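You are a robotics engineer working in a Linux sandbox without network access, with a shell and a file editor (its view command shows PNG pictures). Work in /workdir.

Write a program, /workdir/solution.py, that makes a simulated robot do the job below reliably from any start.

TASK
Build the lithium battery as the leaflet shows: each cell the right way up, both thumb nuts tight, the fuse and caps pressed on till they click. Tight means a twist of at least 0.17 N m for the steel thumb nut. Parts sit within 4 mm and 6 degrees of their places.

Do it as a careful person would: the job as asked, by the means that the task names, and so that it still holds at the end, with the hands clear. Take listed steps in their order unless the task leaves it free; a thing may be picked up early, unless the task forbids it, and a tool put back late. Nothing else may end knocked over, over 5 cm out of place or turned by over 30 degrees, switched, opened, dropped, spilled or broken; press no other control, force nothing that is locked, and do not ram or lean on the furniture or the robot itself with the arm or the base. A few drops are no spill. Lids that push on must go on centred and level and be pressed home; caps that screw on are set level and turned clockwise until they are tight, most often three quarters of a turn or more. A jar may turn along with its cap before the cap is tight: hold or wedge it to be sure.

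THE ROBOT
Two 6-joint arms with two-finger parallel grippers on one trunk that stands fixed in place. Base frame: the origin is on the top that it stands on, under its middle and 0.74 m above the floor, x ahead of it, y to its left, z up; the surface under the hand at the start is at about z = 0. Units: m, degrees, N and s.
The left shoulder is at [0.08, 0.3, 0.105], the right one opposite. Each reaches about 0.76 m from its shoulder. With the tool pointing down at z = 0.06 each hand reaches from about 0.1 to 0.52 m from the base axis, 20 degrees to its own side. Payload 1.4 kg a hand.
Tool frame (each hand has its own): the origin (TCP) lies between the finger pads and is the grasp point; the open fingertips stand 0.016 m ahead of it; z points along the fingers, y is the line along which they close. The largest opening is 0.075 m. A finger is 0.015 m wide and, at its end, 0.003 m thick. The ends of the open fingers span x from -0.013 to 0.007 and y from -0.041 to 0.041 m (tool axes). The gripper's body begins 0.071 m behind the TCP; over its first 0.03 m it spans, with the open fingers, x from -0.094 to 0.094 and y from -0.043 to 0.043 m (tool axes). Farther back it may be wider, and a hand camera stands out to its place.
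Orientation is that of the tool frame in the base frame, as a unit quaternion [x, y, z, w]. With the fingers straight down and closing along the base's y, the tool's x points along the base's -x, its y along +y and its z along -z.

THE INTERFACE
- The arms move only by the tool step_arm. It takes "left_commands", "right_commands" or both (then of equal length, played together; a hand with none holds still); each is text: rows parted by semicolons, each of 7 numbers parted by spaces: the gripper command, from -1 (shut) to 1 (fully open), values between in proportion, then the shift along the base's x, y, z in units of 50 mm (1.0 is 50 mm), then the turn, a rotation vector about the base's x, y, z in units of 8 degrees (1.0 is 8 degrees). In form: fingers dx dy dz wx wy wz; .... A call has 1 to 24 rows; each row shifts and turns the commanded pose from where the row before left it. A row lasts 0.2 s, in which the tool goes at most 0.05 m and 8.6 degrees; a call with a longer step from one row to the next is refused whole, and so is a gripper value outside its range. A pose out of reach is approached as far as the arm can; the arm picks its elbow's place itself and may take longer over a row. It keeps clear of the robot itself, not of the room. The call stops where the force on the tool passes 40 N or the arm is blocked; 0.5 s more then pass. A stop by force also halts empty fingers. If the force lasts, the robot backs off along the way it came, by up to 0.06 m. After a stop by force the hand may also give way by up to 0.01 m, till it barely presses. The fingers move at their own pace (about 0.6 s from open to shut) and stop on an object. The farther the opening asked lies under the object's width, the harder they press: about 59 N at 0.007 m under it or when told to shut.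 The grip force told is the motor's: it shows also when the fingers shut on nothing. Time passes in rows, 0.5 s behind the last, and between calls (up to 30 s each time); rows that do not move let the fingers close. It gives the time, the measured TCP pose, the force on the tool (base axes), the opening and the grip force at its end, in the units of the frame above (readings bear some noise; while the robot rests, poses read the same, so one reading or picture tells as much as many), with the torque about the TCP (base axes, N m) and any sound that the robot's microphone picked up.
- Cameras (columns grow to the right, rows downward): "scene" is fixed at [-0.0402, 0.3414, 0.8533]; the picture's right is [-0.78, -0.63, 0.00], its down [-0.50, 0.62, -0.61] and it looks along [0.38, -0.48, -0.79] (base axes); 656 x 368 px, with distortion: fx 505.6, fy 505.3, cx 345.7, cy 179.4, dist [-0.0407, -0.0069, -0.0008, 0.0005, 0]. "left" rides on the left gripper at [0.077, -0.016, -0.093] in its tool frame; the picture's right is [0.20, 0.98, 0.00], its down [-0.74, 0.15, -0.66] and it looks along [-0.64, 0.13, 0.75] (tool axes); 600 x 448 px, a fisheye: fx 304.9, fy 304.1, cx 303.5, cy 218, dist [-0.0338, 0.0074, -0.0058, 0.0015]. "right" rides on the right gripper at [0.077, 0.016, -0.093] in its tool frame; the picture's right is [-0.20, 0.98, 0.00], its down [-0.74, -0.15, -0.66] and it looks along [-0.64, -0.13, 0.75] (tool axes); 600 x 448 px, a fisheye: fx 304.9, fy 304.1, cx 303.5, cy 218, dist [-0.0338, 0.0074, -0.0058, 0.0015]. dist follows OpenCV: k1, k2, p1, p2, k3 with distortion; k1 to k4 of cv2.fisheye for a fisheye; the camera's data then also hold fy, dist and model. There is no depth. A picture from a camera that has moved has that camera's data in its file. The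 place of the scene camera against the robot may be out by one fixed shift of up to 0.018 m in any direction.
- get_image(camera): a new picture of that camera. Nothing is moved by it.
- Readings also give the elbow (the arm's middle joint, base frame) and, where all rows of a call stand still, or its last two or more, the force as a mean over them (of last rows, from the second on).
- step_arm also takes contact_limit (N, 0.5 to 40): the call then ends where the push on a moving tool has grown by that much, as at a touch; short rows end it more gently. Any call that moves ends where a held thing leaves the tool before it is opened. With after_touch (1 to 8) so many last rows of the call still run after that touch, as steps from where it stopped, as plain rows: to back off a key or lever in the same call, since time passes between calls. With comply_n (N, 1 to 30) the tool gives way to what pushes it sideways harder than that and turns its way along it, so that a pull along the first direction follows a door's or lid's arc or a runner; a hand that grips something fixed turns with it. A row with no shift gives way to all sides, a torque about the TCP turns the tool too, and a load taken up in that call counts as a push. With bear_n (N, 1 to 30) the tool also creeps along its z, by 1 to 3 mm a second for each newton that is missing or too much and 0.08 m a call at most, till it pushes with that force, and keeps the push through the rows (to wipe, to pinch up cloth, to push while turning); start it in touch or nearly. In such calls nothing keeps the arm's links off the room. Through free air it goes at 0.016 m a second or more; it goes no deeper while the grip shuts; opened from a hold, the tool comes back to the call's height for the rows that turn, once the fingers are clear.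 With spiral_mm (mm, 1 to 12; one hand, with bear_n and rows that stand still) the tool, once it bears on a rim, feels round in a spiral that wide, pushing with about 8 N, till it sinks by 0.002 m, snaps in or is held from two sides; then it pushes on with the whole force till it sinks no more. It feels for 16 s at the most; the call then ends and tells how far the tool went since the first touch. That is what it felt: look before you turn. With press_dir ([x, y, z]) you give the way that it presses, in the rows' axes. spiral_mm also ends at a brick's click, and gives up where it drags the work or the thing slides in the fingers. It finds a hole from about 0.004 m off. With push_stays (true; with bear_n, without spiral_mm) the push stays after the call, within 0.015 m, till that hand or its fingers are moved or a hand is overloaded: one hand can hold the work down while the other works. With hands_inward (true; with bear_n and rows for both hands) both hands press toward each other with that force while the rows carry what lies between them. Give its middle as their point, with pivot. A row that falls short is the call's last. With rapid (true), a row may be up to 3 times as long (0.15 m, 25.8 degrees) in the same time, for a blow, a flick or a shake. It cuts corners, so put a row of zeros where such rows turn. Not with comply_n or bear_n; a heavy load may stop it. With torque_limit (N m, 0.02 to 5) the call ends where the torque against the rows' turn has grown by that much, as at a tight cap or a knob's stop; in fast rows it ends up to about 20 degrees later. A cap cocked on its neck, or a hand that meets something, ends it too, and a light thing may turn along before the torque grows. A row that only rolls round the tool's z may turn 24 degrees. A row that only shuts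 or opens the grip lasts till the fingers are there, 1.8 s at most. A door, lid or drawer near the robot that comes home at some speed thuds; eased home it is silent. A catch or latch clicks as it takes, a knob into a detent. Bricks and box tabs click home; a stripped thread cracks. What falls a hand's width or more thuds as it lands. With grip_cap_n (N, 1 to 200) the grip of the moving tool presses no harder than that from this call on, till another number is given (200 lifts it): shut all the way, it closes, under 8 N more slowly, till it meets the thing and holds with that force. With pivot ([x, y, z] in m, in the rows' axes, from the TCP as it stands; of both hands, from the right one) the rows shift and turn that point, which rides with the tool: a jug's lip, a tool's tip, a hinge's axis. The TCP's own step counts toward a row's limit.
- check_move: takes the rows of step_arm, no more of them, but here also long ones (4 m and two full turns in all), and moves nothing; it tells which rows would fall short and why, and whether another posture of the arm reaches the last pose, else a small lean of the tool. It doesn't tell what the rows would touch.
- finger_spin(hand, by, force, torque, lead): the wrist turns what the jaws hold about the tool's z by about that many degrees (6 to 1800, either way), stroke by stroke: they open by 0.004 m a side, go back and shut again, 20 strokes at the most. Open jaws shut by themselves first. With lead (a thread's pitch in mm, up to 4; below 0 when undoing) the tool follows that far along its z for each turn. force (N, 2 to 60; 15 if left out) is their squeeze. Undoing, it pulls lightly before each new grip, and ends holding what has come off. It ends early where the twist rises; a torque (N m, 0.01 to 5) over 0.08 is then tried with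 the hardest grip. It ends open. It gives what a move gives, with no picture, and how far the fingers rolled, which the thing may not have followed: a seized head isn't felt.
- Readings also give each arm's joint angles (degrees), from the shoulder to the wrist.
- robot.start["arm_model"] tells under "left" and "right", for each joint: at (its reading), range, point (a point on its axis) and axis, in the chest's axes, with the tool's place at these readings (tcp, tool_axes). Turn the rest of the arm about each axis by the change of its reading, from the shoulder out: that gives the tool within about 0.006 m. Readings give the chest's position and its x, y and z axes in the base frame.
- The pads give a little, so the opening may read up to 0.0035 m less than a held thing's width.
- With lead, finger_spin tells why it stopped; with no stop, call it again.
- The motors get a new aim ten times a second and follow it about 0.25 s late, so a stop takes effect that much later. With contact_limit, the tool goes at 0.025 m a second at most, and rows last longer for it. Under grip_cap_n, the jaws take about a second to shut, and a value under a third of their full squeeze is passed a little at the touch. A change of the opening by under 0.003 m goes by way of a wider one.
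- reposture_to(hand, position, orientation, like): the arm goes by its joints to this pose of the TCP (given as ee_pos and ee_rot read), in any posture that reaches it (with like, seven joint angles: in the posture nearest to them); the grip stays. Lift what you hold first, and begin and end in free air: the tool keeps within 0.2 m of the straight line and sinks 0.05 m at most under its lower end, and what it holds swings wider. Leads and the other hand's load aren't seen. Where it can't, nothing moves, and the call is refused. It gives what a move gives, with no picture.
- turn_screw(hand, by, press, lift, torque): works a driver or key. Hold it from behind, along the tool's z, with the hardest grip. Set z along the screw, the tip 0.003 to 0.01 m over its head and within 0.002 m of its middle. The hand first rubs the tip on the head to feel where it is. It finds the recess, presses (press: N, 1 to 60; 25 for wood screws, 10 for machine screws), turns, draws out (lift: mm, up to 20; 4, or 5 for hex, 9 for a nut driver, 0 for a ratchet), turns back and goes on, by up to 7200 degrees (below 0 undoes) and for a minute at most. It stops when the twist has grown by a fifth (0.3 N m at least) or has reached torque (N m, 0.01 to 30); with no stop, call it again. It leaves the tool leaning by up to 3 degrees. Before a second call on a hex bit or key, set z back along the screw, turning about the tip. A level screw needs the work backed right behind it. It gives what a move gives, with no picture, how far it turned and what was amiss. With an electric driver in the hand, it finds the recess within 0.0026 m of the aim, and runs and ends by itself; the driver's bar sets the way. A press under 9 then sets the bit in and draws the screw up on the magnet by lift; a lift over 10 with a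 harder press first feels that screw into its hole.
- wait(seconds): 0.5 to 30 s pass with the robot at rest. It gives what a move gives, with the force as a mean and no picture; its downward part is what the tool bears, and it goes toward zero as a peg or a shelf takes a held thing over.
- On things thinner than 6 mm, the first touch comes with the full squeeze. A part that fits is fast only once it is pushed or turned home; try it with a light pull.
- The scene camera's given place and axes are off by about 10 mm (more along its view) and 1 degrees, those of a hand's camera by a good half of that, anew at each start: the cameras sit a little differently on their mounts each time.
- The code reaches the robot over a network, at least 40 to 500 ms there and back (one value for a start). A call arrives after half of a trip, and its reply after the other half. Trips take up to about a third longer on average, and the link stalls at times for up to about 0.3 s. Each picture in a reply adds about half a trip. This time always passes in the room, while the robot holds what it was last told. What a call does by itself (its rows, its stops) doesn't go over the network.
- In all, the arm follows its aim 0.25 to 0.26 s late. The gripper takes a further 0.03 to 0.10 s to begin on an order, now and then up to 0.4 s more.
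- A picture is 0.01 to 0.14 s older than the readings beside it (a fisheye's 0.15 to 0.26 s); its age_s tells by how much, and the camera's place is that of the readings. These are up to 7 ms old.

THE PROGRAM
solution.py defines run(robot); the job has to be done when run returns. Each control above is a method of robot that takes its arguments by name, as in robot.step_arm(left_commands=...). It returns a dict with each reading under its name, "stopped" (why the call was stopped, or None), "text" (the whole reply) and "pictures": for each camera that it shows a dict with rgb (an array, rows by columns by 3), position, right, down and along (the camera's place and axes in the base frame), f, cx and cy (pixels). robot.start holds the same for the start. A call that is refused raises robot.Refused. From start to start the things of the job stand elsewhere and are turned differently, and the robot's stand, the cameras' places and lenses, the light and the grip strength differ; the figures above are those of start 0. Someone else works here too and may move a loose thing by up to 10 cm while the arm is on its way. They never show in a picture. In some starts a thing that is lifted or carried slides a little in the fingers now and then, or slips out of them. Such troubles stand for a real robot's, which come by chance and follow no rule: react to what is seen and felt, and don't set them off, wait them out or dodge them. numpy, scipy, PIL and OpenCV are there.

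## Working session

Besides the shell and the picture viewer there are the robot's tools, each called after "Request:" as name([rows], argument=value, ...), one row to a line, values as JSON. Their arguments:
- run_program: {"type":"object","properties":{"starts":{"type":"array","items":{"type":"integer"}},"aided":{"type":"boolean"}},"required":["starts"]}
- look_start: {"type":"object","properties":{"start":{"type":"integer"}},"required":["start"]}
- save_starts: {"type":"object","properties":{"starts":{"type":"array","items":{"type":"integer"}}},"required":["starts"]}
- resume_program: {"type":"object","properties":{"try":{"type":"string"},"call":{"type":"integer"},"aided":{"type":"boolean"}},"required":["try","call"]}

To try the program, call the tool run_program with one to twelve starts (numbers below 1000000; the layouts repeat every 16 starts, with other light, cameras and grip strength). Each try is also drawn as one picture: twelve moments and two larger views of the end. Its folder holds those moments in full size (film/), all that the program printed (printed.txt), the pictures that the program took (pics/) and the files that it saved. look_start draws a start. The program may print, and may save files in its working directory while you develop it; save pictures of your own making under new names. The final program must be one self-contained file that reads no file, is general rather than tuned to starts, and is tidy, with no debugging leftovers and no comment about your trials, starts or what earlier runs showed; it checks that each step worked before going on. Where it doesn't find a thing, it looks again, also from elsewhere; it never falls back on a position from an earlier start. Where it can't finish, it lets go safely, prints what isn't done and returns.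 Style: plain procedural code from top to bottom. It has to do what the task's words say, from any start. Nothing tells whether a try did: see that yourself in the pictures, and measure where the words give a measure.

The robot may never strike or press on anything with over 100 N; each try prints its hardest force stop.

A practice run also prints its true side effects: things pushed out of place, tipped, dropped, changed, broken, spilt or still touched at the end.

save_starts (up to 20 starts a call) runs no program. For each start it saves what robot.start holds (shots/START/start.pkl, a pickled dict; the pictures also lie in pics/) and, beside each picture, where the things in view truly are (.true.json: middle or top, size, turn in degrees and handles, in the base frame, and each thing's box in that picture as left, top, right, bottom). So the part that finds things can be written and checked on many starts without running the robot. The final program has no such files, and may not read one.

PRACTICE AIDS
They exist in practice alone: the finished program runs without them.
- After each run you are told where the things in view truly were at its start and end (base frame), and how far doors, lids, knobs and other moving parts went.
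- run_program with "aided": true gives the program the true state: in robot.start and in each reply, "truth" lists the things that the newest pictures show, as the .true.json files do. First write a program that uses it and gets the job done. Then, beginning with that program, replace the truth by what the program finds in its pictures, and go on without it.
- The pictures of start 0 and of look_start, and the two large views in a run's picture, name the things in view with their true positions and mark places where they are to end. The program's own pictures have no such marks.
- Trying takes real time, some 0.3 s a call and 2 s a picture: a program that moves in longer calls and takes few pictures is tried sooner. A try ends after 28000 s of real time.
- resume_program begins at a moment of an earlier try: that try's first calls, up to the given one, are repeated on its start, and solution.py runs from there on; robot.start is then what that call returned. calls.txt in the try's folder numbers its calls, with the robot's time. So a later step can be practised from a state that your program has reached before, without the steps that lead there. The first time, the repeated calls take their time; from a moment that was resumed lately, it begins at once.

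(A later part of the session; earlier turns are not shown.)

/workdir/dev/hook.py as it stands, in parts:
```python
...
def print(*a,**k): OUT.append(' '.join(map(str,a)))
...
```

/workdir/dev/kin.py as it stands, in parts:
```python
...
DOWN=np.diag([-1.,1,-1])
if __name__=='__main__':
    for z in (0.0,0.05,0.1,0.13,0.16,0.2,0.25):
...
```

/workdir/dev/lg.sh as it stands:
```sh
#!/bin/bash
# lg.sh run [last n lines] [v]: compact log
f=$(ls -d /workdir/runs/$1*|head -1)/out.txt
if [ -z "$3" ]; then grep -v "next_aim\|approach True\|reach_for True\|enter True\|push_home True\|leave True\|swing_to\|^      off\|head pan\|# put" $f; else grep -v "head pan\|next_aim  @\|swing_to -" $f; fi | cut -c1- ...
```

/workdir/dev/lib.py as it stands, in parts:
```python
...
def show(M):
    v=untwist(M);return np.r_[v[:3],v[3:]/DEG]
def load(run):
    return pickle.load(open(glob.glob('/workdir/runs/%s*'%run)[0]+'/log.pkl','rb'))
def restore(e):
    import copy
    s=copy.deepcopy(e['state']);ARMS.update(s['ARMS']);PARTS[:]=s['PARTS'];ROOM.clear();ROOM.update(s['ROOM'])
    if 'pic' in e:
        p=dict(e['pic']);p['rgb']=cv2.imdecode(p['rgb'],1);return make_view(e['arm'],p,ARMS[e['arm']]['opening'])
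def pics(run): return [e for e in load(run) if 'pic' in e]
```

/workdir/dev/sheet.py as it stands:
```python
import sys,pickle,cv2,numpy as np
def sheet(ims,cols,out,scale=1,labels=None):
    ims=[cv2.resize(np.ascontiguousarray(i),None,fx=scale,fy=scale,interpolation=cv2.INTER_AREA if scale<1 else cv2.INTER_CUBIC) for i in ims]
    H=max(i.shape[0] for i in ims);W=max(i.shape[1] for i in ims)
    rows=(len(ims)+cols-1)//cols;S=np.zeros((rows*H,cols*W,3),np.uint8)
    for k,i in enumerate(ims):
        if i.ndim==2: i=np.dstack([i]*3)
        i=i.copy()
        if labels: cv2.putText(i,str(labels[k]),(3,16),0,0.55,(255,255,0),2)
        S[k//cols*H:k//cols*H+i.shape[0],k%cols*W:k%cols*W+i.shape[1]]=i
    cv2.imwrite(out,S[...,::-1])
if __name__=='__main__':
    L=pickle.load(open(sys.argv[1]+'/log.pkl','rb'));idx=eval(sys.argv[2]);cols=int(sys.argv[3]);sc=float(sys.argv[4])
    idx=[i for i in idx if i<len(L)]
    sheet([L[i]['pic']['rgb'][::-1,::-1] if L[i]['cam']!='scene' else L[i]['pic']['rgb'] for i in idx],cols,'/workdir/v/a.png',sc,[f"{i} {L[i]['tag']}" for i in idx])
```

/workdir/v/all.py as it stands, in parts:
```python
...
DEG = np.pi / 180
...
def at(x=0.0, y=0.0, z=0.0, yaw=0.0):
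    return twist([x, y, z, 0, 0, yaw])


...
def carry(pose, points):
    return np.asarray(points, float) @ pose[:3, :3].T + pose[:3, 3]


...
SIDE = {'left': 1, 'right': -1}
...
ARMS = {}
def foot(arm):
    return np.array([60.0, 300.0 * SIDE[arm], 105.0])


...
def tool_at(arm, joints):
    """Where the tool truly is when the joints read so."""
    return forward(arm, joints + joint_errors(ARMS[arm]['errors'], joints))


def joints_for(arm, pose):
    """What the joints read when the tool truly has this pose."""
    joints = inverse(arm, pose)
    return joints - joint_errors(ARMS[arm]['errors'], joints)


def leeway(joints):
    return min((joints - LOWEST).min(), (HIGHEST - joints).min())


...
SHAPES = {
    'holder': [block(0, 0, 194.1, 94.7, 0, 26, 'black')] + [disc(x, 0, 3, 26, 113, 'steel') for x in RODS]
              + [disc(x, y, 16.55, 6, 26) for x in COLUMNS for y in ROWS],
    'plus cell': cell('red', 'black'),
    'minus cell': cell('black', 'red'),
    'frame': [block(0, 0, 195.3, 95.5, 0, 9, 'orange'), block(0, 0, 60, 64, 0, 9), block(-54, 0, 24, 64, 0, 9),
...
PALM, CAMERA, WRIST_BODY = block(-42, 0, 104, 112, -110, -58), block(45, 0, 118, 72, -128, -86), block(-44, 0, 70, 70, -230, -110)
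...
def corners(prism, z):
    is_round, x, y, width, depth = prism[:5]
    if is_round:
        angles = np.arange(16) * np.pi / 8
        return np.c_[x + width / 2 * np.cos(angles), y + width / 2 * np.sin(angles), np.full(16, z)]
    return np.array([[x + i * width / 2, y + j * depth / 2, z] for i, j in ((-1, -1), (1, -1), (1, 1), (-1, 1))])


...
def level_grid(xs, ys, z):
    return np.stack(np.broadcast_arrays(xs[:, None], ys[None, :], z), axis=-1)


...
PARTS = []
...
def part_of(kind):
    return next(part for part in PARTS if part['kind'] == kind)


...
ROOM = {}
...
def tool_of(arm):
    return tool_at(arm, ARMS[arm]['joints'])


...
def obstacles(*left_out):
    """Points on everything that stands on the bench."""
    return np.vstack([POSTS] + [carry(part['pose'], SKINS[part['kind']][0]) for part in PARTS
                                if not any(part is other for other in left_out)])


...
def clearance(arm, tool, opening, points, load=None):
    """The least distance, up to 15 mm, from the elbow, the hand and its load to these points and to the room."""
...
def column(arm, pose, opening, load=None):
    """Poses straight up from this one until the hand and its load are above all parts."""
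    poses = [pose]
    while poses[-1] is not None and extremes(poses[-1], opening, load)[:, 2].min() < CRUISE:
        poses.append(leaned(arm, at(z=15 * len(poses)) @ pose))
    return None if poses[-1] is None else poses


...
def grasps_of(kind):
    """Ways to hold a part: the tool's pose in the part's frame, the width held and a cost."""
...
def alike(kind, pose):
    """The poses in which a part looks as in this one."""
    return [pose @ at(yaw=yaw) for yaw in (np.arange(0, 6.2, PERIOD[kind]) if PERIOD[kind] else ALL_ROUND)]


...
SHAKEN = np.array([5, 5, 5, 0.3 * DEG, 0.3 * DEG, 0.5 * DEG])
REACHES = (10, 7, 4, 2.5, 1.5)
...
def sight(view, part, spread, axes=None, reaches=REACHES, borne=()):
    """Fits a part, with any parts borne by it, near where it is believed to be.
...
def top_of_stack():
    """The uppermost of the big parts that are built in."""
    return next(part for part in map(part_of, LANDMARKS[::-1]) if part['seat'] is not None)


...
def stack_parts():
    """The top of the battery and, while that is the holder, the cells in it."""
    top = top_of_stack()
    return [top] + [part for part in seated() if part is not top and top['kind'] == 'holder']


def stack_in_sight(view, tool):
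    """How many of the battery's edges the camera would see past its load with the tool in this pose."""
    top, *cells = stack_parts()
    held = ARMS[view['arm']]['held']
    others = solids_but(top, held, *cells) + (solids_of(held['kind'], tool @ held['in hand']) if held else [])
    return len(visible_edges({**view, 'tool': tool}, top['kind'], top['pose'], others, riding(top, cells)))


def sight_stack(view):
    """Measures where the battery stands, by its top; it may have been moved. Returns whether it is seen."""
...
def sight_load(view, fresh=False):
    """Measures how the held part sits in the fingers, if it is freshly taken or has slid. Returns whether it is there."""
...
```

View /workdir/v/a.png

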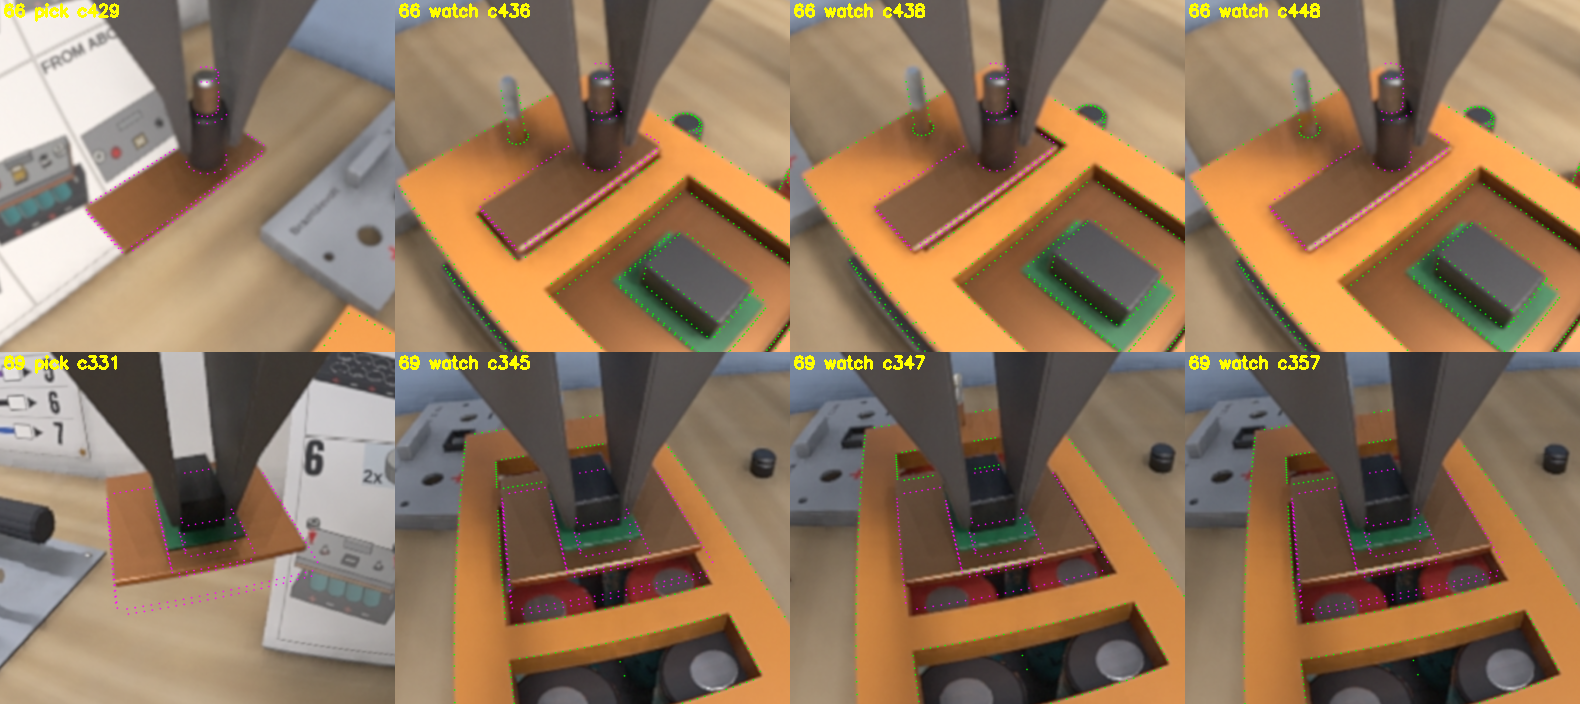

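```bash
cd /workdir && cat > dev/st.py <<'EOF'
import glob,sys,re,collections,numpy as np
np.set_printoptions(suppress=True,precision=1,linewidth=200)
T=collections.defaultdict(list);N=collections.defaultdict(list);D=collections.defaultdict(list)
for f in sorted(sum([glob.glob('/workdir/runs/%s*/out.txt'%r) for r in sys.argv[1:]],[])):
    kind=None;ine=False
    for l in open(f):
        if l.startswith('# put'): kind=l.split(' call')[0][6:].replace('plus ','').replace('minus ','').replace('red ','').replace('black ','')
        if 'approach True' in l: ine=True;tries=0;offs=[];aim=np.zeros(2)
        elif ine and 'next_aim [' in l: aim=np.array(l.split('[')[1].split(']')[0].split(),float)
        elif ine and l.startswith('      off'): offs.append(np.array(l.split('[')[1].split(']')[0].split(),float))
        elif ine and 'height_over' in l:
            tries+=1
            if len(offs)>1: N[kind]+=[o[:2]-aim for o in offs[:-1]];D[kind].append(np.r_[offs[-2][:2]-aim,offs[-1][:2]-aim,offs[-1][2]])
            offs=[]
        elif ine and l.startswith('  enter'): ine=False;T[kind].append(str(tries)+('' if 'True' in l else 'F'))
for k in T:
    print(k,' '.join(T[k]));print('   nudge rms',np.sqrt(np.mean(np.square(N[k]),0)),'median',np.median(np.linalg.norm(N[k],axis=1)).round(1),'n/try %.1f'%(len(N[k])/len(D[k])))
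EOF
python3 dev/st.py 039; cat > /tmp/a.py <<'EOF'
exec(open('/workdir/dev/lib.py').read())
E1=[];E2=[]
for s in (66,68,69,70,75,76,77):
    L=load('039_start%d'%s)
    P=[e for e in L if 'pic' in e];r2=[];r1=[]
    for a,b,c in zip(P,P[1:],P[2:]):
        if a['tag']==b['tag']==c['tag']=='watch' and b['state']['calls']-a['state']['calls']==2:
            arm=b['arm'];restore({'state':b['state']});t=tool_of(arm);aim=tool_at(arm,ARMS[arm]['aim'])
            h0=top_of_stack()['pose'];tip=carry(t,[0,0,20]);restore({'state':c['state']});h1=top_of_stack()['pose']
            r2.append(carry(h1@inv(h0),tip)-tip)
    r2=np.array(r2);print(s,len(r2),'stack change median abs',np.median(np.abs(r2),0),'90%',np.percentile(np.abs(r2),90,axis=0))
EOF
OMP_NUM_THREADS=1 python3 /tmp/a.py
```

```text
cell 1 1 1 1 3F 0F 0F 1 2 1 1 1 4 1 2 1 1 1 1 1 1 1 2 1 1 1 1 1 1 1 1 1 1 1 1 1 1 1 1 1 1 1 1 1 1 1 1 1 1 1 1 2 1 1 1 1 1 1 1 1 1 1 1 1 1 1 1 1 1 1 1 1 1 1 1 1 1 1 1 1 2 1 2 1 1 1 1 2 1 1 1
   nudge rms [0.9 1.1] median 1.1 n/try 2.1
frame 0F 3 2 1 1 1 1 1 10F 5 1 1
   nudge rms [6.6 7. ] median 4.2 n/try 2.8
wide link 3 2 10F 10F 1 1 1 1 1 1
   nudge rms [1.  1.1] median 1.2 n/try 2.4
link 1 10F 10F 1 1 1 1 1 1 1 1 1 1 1 1 1 1 1 1
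   nudge rms [1.2 1.3] median 1.3 n/try 2.4
cover 1 1 2 1 1
   nudge rms [0.7 0.8] median 1.0 n/try 1.3
nut 1 3 1 1 2 2 1 1 4 1
   nudge rms [1. 1.] median 1.1 n/try 2.1
fuse 1 10F 2 2 1
   nudge rms [1.3 1.7] median 1.5 n/try 3.6
cap 1 1 1 4 1 1 1 1
   nudge rms [1.2 0.8] median 0.9 n/try 2.6
66 128 stack change median abs [0.2  0.38 0.3 ] 90% [0.49 1.21 0.79]
68 81 stack change median abs [0.38 0.27 0.25] 90% [1.08 1.19 1.01]
69 113 stack change median abs [0.21 0.46 0.28] 90% [0.65 1.09 0.7 ]
70 131 stack change median abs [0.3  0.34 0.3 ] 90% [0.96 1.15 1.75]
75 62 stack change median abs [0.2  0.52 0.22] 90% [0.66 1.64 0.85]
76 63 stack change median abs [0.31 0.37 0.27] 90% [0.9  1.55 0.92]
77 41 stack change median abs [0.36 0.4  0.3 ] 90% [1.23 1.39 1.6 ]
```

```bash
cd /workdir && export OMP_NUM_THREADS=1 && R=039 CROP=110,490,30,380 python3 dev/multi.py 4 0.34 65:222,233,272,468,474 68:301,303,322; cat > /tmp/a.py <<'EOF'
exec(open('/workdir/dev/lib.py').read())
for s,cs in ((65,(220,222,233,266,272,466,468,472,474)),(68,(301,303,322))):
  for e in pics('039_start%d'%s):
    if e['state']['calls'] not in cs: continue
    v=restore(e);a=e['arm'];ok=sight_load(v);n=stack_in_sight(v,v['tool']);top,*cells=stack_parts();b=top['pose']
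    r=sight(v,top,SHAKEN,v['tool'],(20,14,*REACHES),cells)
    print(s,e['state']['calls'],a,ok,n,sight_stack(v),'s%.2f n%d'%r[1:],show(b),show(inv(b)@r[0]))
EOF
python3 /tmp/a.py
```

```text
65 220 right True 472 True s0.42 n468 [ 410.7  -245.48   -0.12   -0.24    0.52  -25.17] [ 1.14 -1.41  0.27  0.06  0.18 -0.19]
65 222 right True 481 False s0.40 n477 [ 411.1  -247.22    0.08   -0.15    0.68  -25.36] [ 0.67  0.15  0.38  0.06 -0.24 -0.18]
65 233 right True 469 False s0.41 n466 [ 411.25 -246.86    0.32   -0.1     0.52  -25.41] [-0.9   0.35  0.44  0.07  0.22 -0.06]
65 266 right True 515 False s0.40 n514 [ 412.22 -248.07    0.86   -0.04    0.44  -25.5 ] [-0.54  0.83  0.05  0.07 -0.07  0.08]
65 272 right True 523 False s0.39 n516 [ 411.74 -246.47    1.41    0.07    0.05  -25.22] [ 0.95 -0.92 -0.38 -0.16  0.07 -0.32]
65 466 right True 397 True s0.42 n402 [ 411.02 -242.65    0.66   -0.37    0.62  -25.04] [ 0.42 -0.9  -1.02 -0.22 -0.31 -0.05]
65 468 right True 355 False s0.38 n360 [ 410.98 -243.64   -0.39   -0.65    0.36  -25.09] [ 0.51 -0.61 -0.07 -0.06 -0.07 -0.18]
65 472 right True 464 True s0.49 n464 [ 410.98 -243.64   -0.39   -0.65    0.36  -25.09] [ 0.7  -1.02  1.53  0.17  0.19 -0.22]
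65 474 right True 413 False s0.42 n406 [ 411.16 -244.81    1.07   -0.41    0.5   -25.32] [ 0.19  0.03 -0.69 -0.17  0.05  0.05]
68 301 right True 493 True s0.52 n494 [ 358.92  -49.92    2.13    0.02    0.56 -102.74] [ 0.06 -0.58 -0.68 -0.23  0.07  0.07]
68 303 right True 381 False s0.41 n356 [ 358.34  -49.85    1.44   -0.08    0.81 -102.66] [ 0.2  -0.6  -0.6  -0.31  0.04 -0.1 ]
68 322 right True 363 False s0.41 n352 [ 357.49  -49.65    1.34   -0.1     1.03 -102.62] [-0.12 -0.53 -0.62 -0.3  -0.02 -0.09]
```

View /workdir/v/a.png

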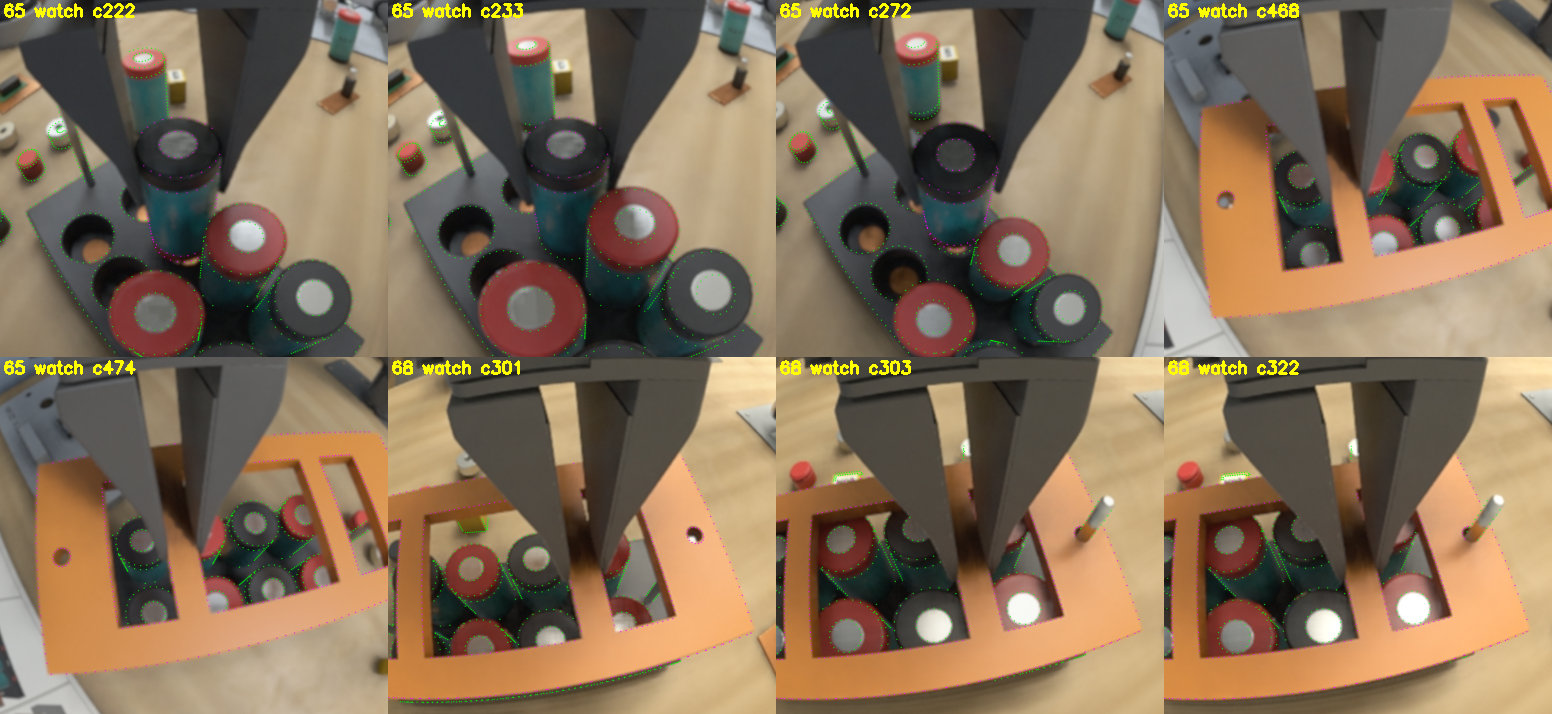

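```bash
cd /workdir && export OMP_NUM_THREADS=1 && dev/lg.sh 039_start72 22; echo; dev/lg.sh 039_start69 8; echo; awk '/begin cover/{p=1} /begin nut/{p=0} p' runs/039_start68/out.txt | grep -v "next_aim  @\|head pan" | cut -c1-100 | head -20; cat > dev/map.py <<'EOF'
# map.py run:tag[:k] ... : plan view of the believed state
exec(open('/workdir/dev/lib.py').read())
def plan_map(extra=()):
    im=np.full((620,1100,3),255,np.uint8);px=lambda p:(np.c_[450-p[:,1],640-p[:,0]]).astype(np.int32)
    for a in SIDE: cv2.circle(im,tuple(px(foot(a)[None])[0]),55,(150,150,150),2);cv2.circle(im,tuple(px(foot(a)[None])[0]),450,(200,200,200),1)
    g=level_grid(np.arange(20,640,4.),np.arange(-650,450,4.),5).reshape(-1,3)
    for pl in ROOM.values():
        for u in px(g[(g@pl[:,:3].T+pl[:,3]).max(1)<0]): im[np.clip(u[1],0,619),np.clip(u[0],0,1099)]=0
    for p in PARTS:
        for pr in SHAPES[p['kind']]: cv2.polylines(im,[px(carry(p['pose'],corners(pr,0)))],True,(0,0,200) if p['seat'] is None else (0,130,0),1)
        if p['seat'] is None: cv2.putText(im,p['kind'],tuple(px(p['pose'][None,:3,3])[0]+[12,-12]),0,0.5,(200,0,0),1)
    for t,o in extra:
        for pr in (PALM,CAMERA,WRIST_BODY): cv2.polylines(im,[cv2.convexHull(px(carry(t,np.vstack([corners(pr,pr[5]),corners(pr,pr[6])]))))],True,(200,0,200),1)
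    return im
if __name__=='__main__':
  ims=[];lab=[]
  for a in sys.argv[1:]:
    r,c=a.split(':');L=load(os.environ['R']+'_start'+r);e=min(L,key=lambda e:abs(e['state']['calls']-int(c)));restore({'state':e['state']});ims.append(plan_map([(tool_of(a),30) for a in SIDE]));lab.append(a)
  sheet(ims,2,'/workdir/v/a.png',0.7,lab)
EOF
R=039 python3 dev/map.py 72:286 72:357 77:427 69:888
```

```text
  TEXT@300 the right forearm leant on something, up to 20 N
  approach False @300
    height_over 31.6 [ 0.3  0.3 30.3  1.   0.4 -0.4] @311
    SLID [-1.   0.3 -2.7 -0.1  0.6  1.1] z76 @313
    height_over 0.9 [-0.  -0.5 -0.1  0.   0.7  0.8] @313
# begin wide link call 317 pic 115 t 1126 cpu 162
  pick True wide link right c0.95 tilt10 w15.3 [-0.5  0.1 -1.9  0.  -0.5 -0.3] @330
    SLID [-0.  -0.4  0.7 -0.1  0.  -0.1] z149 @332
    height_over 4.0 [ 1.2 -0.3  3.7  0.4 -0.2 -0. ] @343
    height_over -0.7 [ 1.1 -0.6 -0.7 -0.1  0.1  0. ] @345
# begin red link call 349 pic 127 t 1182 cpu 165
  reach_for False @351
  pick False red link right c1.58 tilt20 w27.1  @351
  free_hand None @352
  search True @352
  reach_for False @356
  pick False red link right c1.36 tilt-0 w27.1  @356
  free_hand None @357
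  search True @357
A red link could not be put in.
Not done: links, cover, nuts, fuse, caps
# end call 358 pic 130 t 1257 cpu 195

  STOP@862 stopped in row 14 (right hand): the held thing left the tool; the commanded pose is now the measured one
  run_nut True right 5.0 range 232 @862
  tighten True @871
  tighten True @884
# begin fuse call 887 pic 285 t 2653 cpu 165
A fuse could not be put in.
Not done: fuse, caps
# end call 888 pic 285 t 2668 cpu 174

# begin cover call 479 pic 182 t 1518 cpu 191
  reach_for True @491
  pick True cover right c1.36 tilt-16 w51.5 [ 1.   0.2 -1.5  0.4  0.2 -0. ] @494
# put cover call 494 pic 186 t 1541 cpu 192
      off [-0.8  1.1 57.   1.4  1.2  0.1] F [ 2.4  1.4 -0.1] @496
  glance False @498
    watch False holds True @498
  approach False @498
      off [-2.7  2.1 54.2  1.1  1.3 -0.1] F [ 1.5  0.9 -0.3] @502
  glance False @504
    watch False holds True @504
  approach False @504
  set_down True @517
  free_hand None @518
  search True @518
  reach_for True @526
  pick True cover right c1.48 tilt-24 w51.4 [ 0.5  0.1 -1.  -0.1 -0.2  0.1] @529
# put cover call 529 pic 197 t 1590 cpu 197
      off [ 0.9  1.  60.5 -0.1 -0.7  0.2] F [-2.2 -1.2 -1.8] @532
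  glance False @534
```

View /workdir/v/a.png

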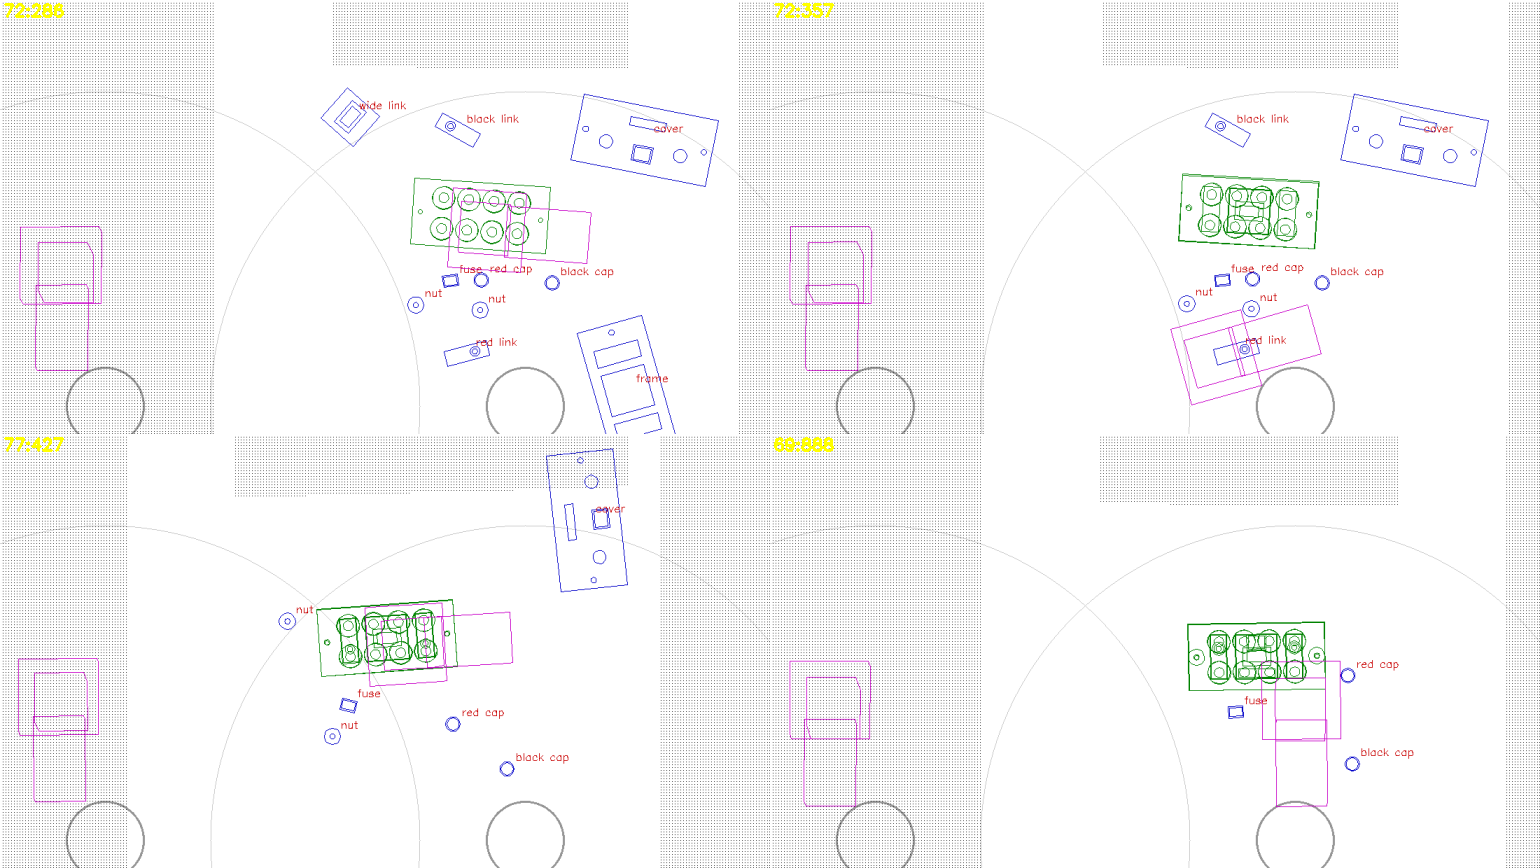

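```bash
cd /workdir && export OMP_NUM_THREADS=1 && cat > /tmp/a.py <<'EOF'
exec(open('/workdir/dev/lib.py').read())
def st(r,c):
    L=load('039_start%d'%r);e=min(L,key=lambda e:abs(e['state']['calls']-c));restore({'state':e['state']})
def why(part,arms=SIDE):
    pts=obstacles(part);k=part['kind']
    for arm in arms:
      for g,w,c in grasps_of(k):
        rows=[]
        for pose in alike(k,part['pose']):
            t=pose@g;j=joints_for(arm,t);sl=min(leeway(joints_for(arm,at(z=h)@t)) for h in(-3,20))/DEG
            if sl>-3:
                col=column(arm,t,w+13,(k,inv(g)))
                rows.append((round(sl),round(clearance(arm,t,w+13,pts)),col and round(min(clearance(arm,a,w+13,pts) for a in col)),(j/DEG).round().astype(int).tolist()))
        if rows: print(arm,'tilt%.0f'%(np.arcsin(g[2,0])/DEG),w,max(rows,key=lambda r:min(r[0],r[1],r[2] or -9)))
st(69,888);print(part_of('fuse')['pose'][:2,3]);why(part_of('fuse'))
st(77,427);why(part_of('cover'))
for c in (349,352,357):
    st(72,c);print(c,show(part_of('red link')['pose']),ARMS['right']['joints']/DEG)
for c in (286,288,300):
    L=load('039_start72');print([ (e['state']['calls'],e['tag']) for e in L if abs(e['state']['calls']-c)<4])
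print(ROOM['wall'])
EOF
python3 /tmp/a.py; ls runs/039_start72/film; sed -n '284,301p' runs/039_start72/calls.txt | tr '\n' ' '
```

```text
[ 242.81 -215.62]
left tilt-24 17 (19, -44, -45, [-69, 55, 45, 54, 6, 14])
left tilt-24 17 (19, -44, -45, [-69, 55, 45, 54, 6, 14])
left tilt-32 17 (42, -18, -38, [-68, 45, 66, 36, 8, 14])
left tilt-32 17 (42, -18, -38, [-68, 45, 66, 36, 8, 14])
left tilt-40 17 (58, -21, -23, [-67, 38, 81, 20, 11, 13])
left tilt-40 17 (58, -21, -23, [-67, 38, 81, 20, 11, 13])
right tilt-0 17 (32, -13, -13, [36, -6, 132, 51, -1, -59])
right tilt-0 17 (20, -13, -13, [12, -13, 138, 52, -1, 98])
right tilt-8 17 (33, -12, -12, [30, -11, 134, 49, -8, -65])
right tilt-8 17 (33, -12, -12, [30, -11, 134, 49, -8, -65])
right tilt10 17 (29, -20, -20, [42, 0, 128, 54, 7, -52])
right tilt10 17 (29, -20, -20, [42, 0, 128, 54, 7, -52])
right tilt-16 17 (5, -13, -13, [26, -9, 133, 59, 14, 113])
right tilt-16 17 (5, -13, -13, [26, -9, 133, 59, 14, 113])
right tilt20 17 (25, -22, -22, [47, 8, 124, 58, 14, -46])
right tilt20 17 (25, -22, -22, [47, 8, 124, 58, 14, -46])
right tilt-24 17 (34, -15, -15, [16, -15, 138, 49, -24, -77])
right tilt-24 17 (34, -15, -15, [16, -15, 138, 49, -24, -77])
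right tilt-32 17 (33, -19, -19, [9, -15, 139, 50, -33, -85])
right tilt-32 17 (33, -19, -19, [9, -15, 139, 50, -33, -85])
right tilt-40 17 (24, -22, -22, [2, -12, 139, 52, -41, -94])
right tilt-40 17 (24, -22, -22, [2, -12, 139, 52, -41, -94])
right tilt-0 22 (33, -24, -24, [21, -1, 127, 50, -1, 17])
right tilt-0 22 (33, -24, -24, [21, -1, 127, 50, -1, 17])
right tilt-8 22 (38, -20, -20, [23, -9, 133, 45, 2, 18])
right tilt-8 22 (38, -20, -20, [23, -9, 133, 45, 2, 18])
right tilt10 22 (25, -26, -26, [19, 9, 120, 58, -4, 15])
right tilt10 22 (25, -26, -26, [19, 9, 120, 58, -4, 15])
right tilt-16 22 (35, -10, -10, [25, -17, 139, 40, 5, 20])
right tilt-16 22 (35, -10, -10, [25, -17, 139, 40, 5, 20])
right tilt20 22 (18, -26, -26, [18, 18, 112, 66, -6, 13])
right tilt20 22 (18, -26, -26, [18, 18, 112, 66, -6, 13])
right tilt-24 22 (29, 1, -1, [29, -26, 145, 35, 9, 22])
right tilt-24 22 (29, 1, -1, [29, -26, 145, 35, 9, 22])
right tilt-32 22 (23, -5, -5, [32, -34, 151, 30, 14, 24])
right tilt-32 22 (23, -5, -5, [32, -34, 151, 30, 14, 24])
right tilt-40 22 (17, -7, -7, [37, -42, 157, 26, 20, 26])
right tilt-40 22 (17, -7, -7, [37, -42, 157, 26, 20, 26])
right tilt-8 12 (14, -10, -10, [-10, 48, 57, 70, 0, -15])
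right tilt-16 12 (29, 5, 5, [-11, 38, 73, 55, -2, -15])
right tilt-24 12 (42, 15, 15, [-11, 31, 87, 42, -5, -16])
right tilt-32 12 (56, 15, 15, [-12, 25, 98, 28, -7, -16])
right tilt-40 12 (66, 15, 15, [-13, 20, 109, 15, -9, -15])
right tilt-0 52 (11, 15, 15, [-5, 43, 67, 73, 2, -100])
right tilt-0 52 (6, 10, 10, [-16, 49, 56, 77, 2, 69])
right tilt-8 52 (7, 4, 4, [-8, 45, 62, 77, -6, -103])
right tilt-8 52 (10, 14, 14, [-13, 46, 60, 74, 9, 72])
right tilt10 52 (15, 15, 15, [-1, 42, 70, 69, 12, -97])
right tilt10 52 (-1, 5, 5, [-19, 55, 48, 84, -8, 65])
right tilt-16 52 (2, -12, -12, [-11, 47, 57, 82, -14, -107])
right tilt-16 52 (13, 15, 15, [-10, 43, 64, 71, 17, 74])
right tilt20 52 (18, 15, 15, [2, 43, 73, 66, 22, -93])
right tilt-24 52 (15, 15, 15, [-6, 42, 67, 68, 25, 77])
right tilt-32 52 (17, 15, 15, [-3, 41, 70, 67, 33, 80])
right tilt-40 52 (18, 15, 15, [0, 41, 72, 65, 41, 83])
349 [ 134.87 -217.04    0.87   -0.07    0.04   15.09] [ 26.35  11.73  92.66  80.32   7.87 -57.63]
352 [ 134.87 -217.04    0.87   -0.07    0.04   15.09] [ 44.65 -32.32 115.84  84.93   0.4    1.17]
357 [ 137.86 -216.52   -3.63    0.      0.     15.6 ] [ 58.76 -29.58 141.48  67.03  -1.26 -45.2 ]
[(284, 'leave'), (284, 'begin frame')]
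[(291, 'reach_for')]
[(299, 'pick'), (299, 'put frame')]
[[  0.     1.     0.   602.73]]
00_0s.png
01_33s.png
02_74s.png
03_109s.png
04_144s.png
05_186s.png
06_246s.png
07_311s.png
08_390s.png
09_494s.png
10_664s.png
11_828s.png
284 607.9 s get_image 285 629.7 s step_arm 286 631.8 s step_arm 287 632.8 s step_arm 288 646.7 s step_arm 289 647.7 s step_arm 290 664.2 s step_arm 291 664.3 s get_image 292 666.9 s step_arm 293 667.0 s get_image 294 668.4 s step_arm 295 668.5 s get_image 296 670.7 s step_arm 297 672.1 s step_arm 298 675.2 s step_arm 299 675.3 s get_image 300 677.8 s step_arm 301 679.9 s step_arm 
```

```bash
cd /workdir; ls; wc -l src/*.py
```

```text
dev
pics
runs
shots
solution.py
src
start0
v
  118 src/1_geometry.py
  203 src/2_shapes.py
  208 src/3_vision.py
   64 src/4_calib.py
  118 src/5_find.py
  139 src/6_motion.py
  204 src/7_plan.py
   86 src/8_survey.py
  153 src/90_track.py
  251 src/91_handle.py
  120 src/92_nuts.py
  143 src/93_task.py
 1807 total
```

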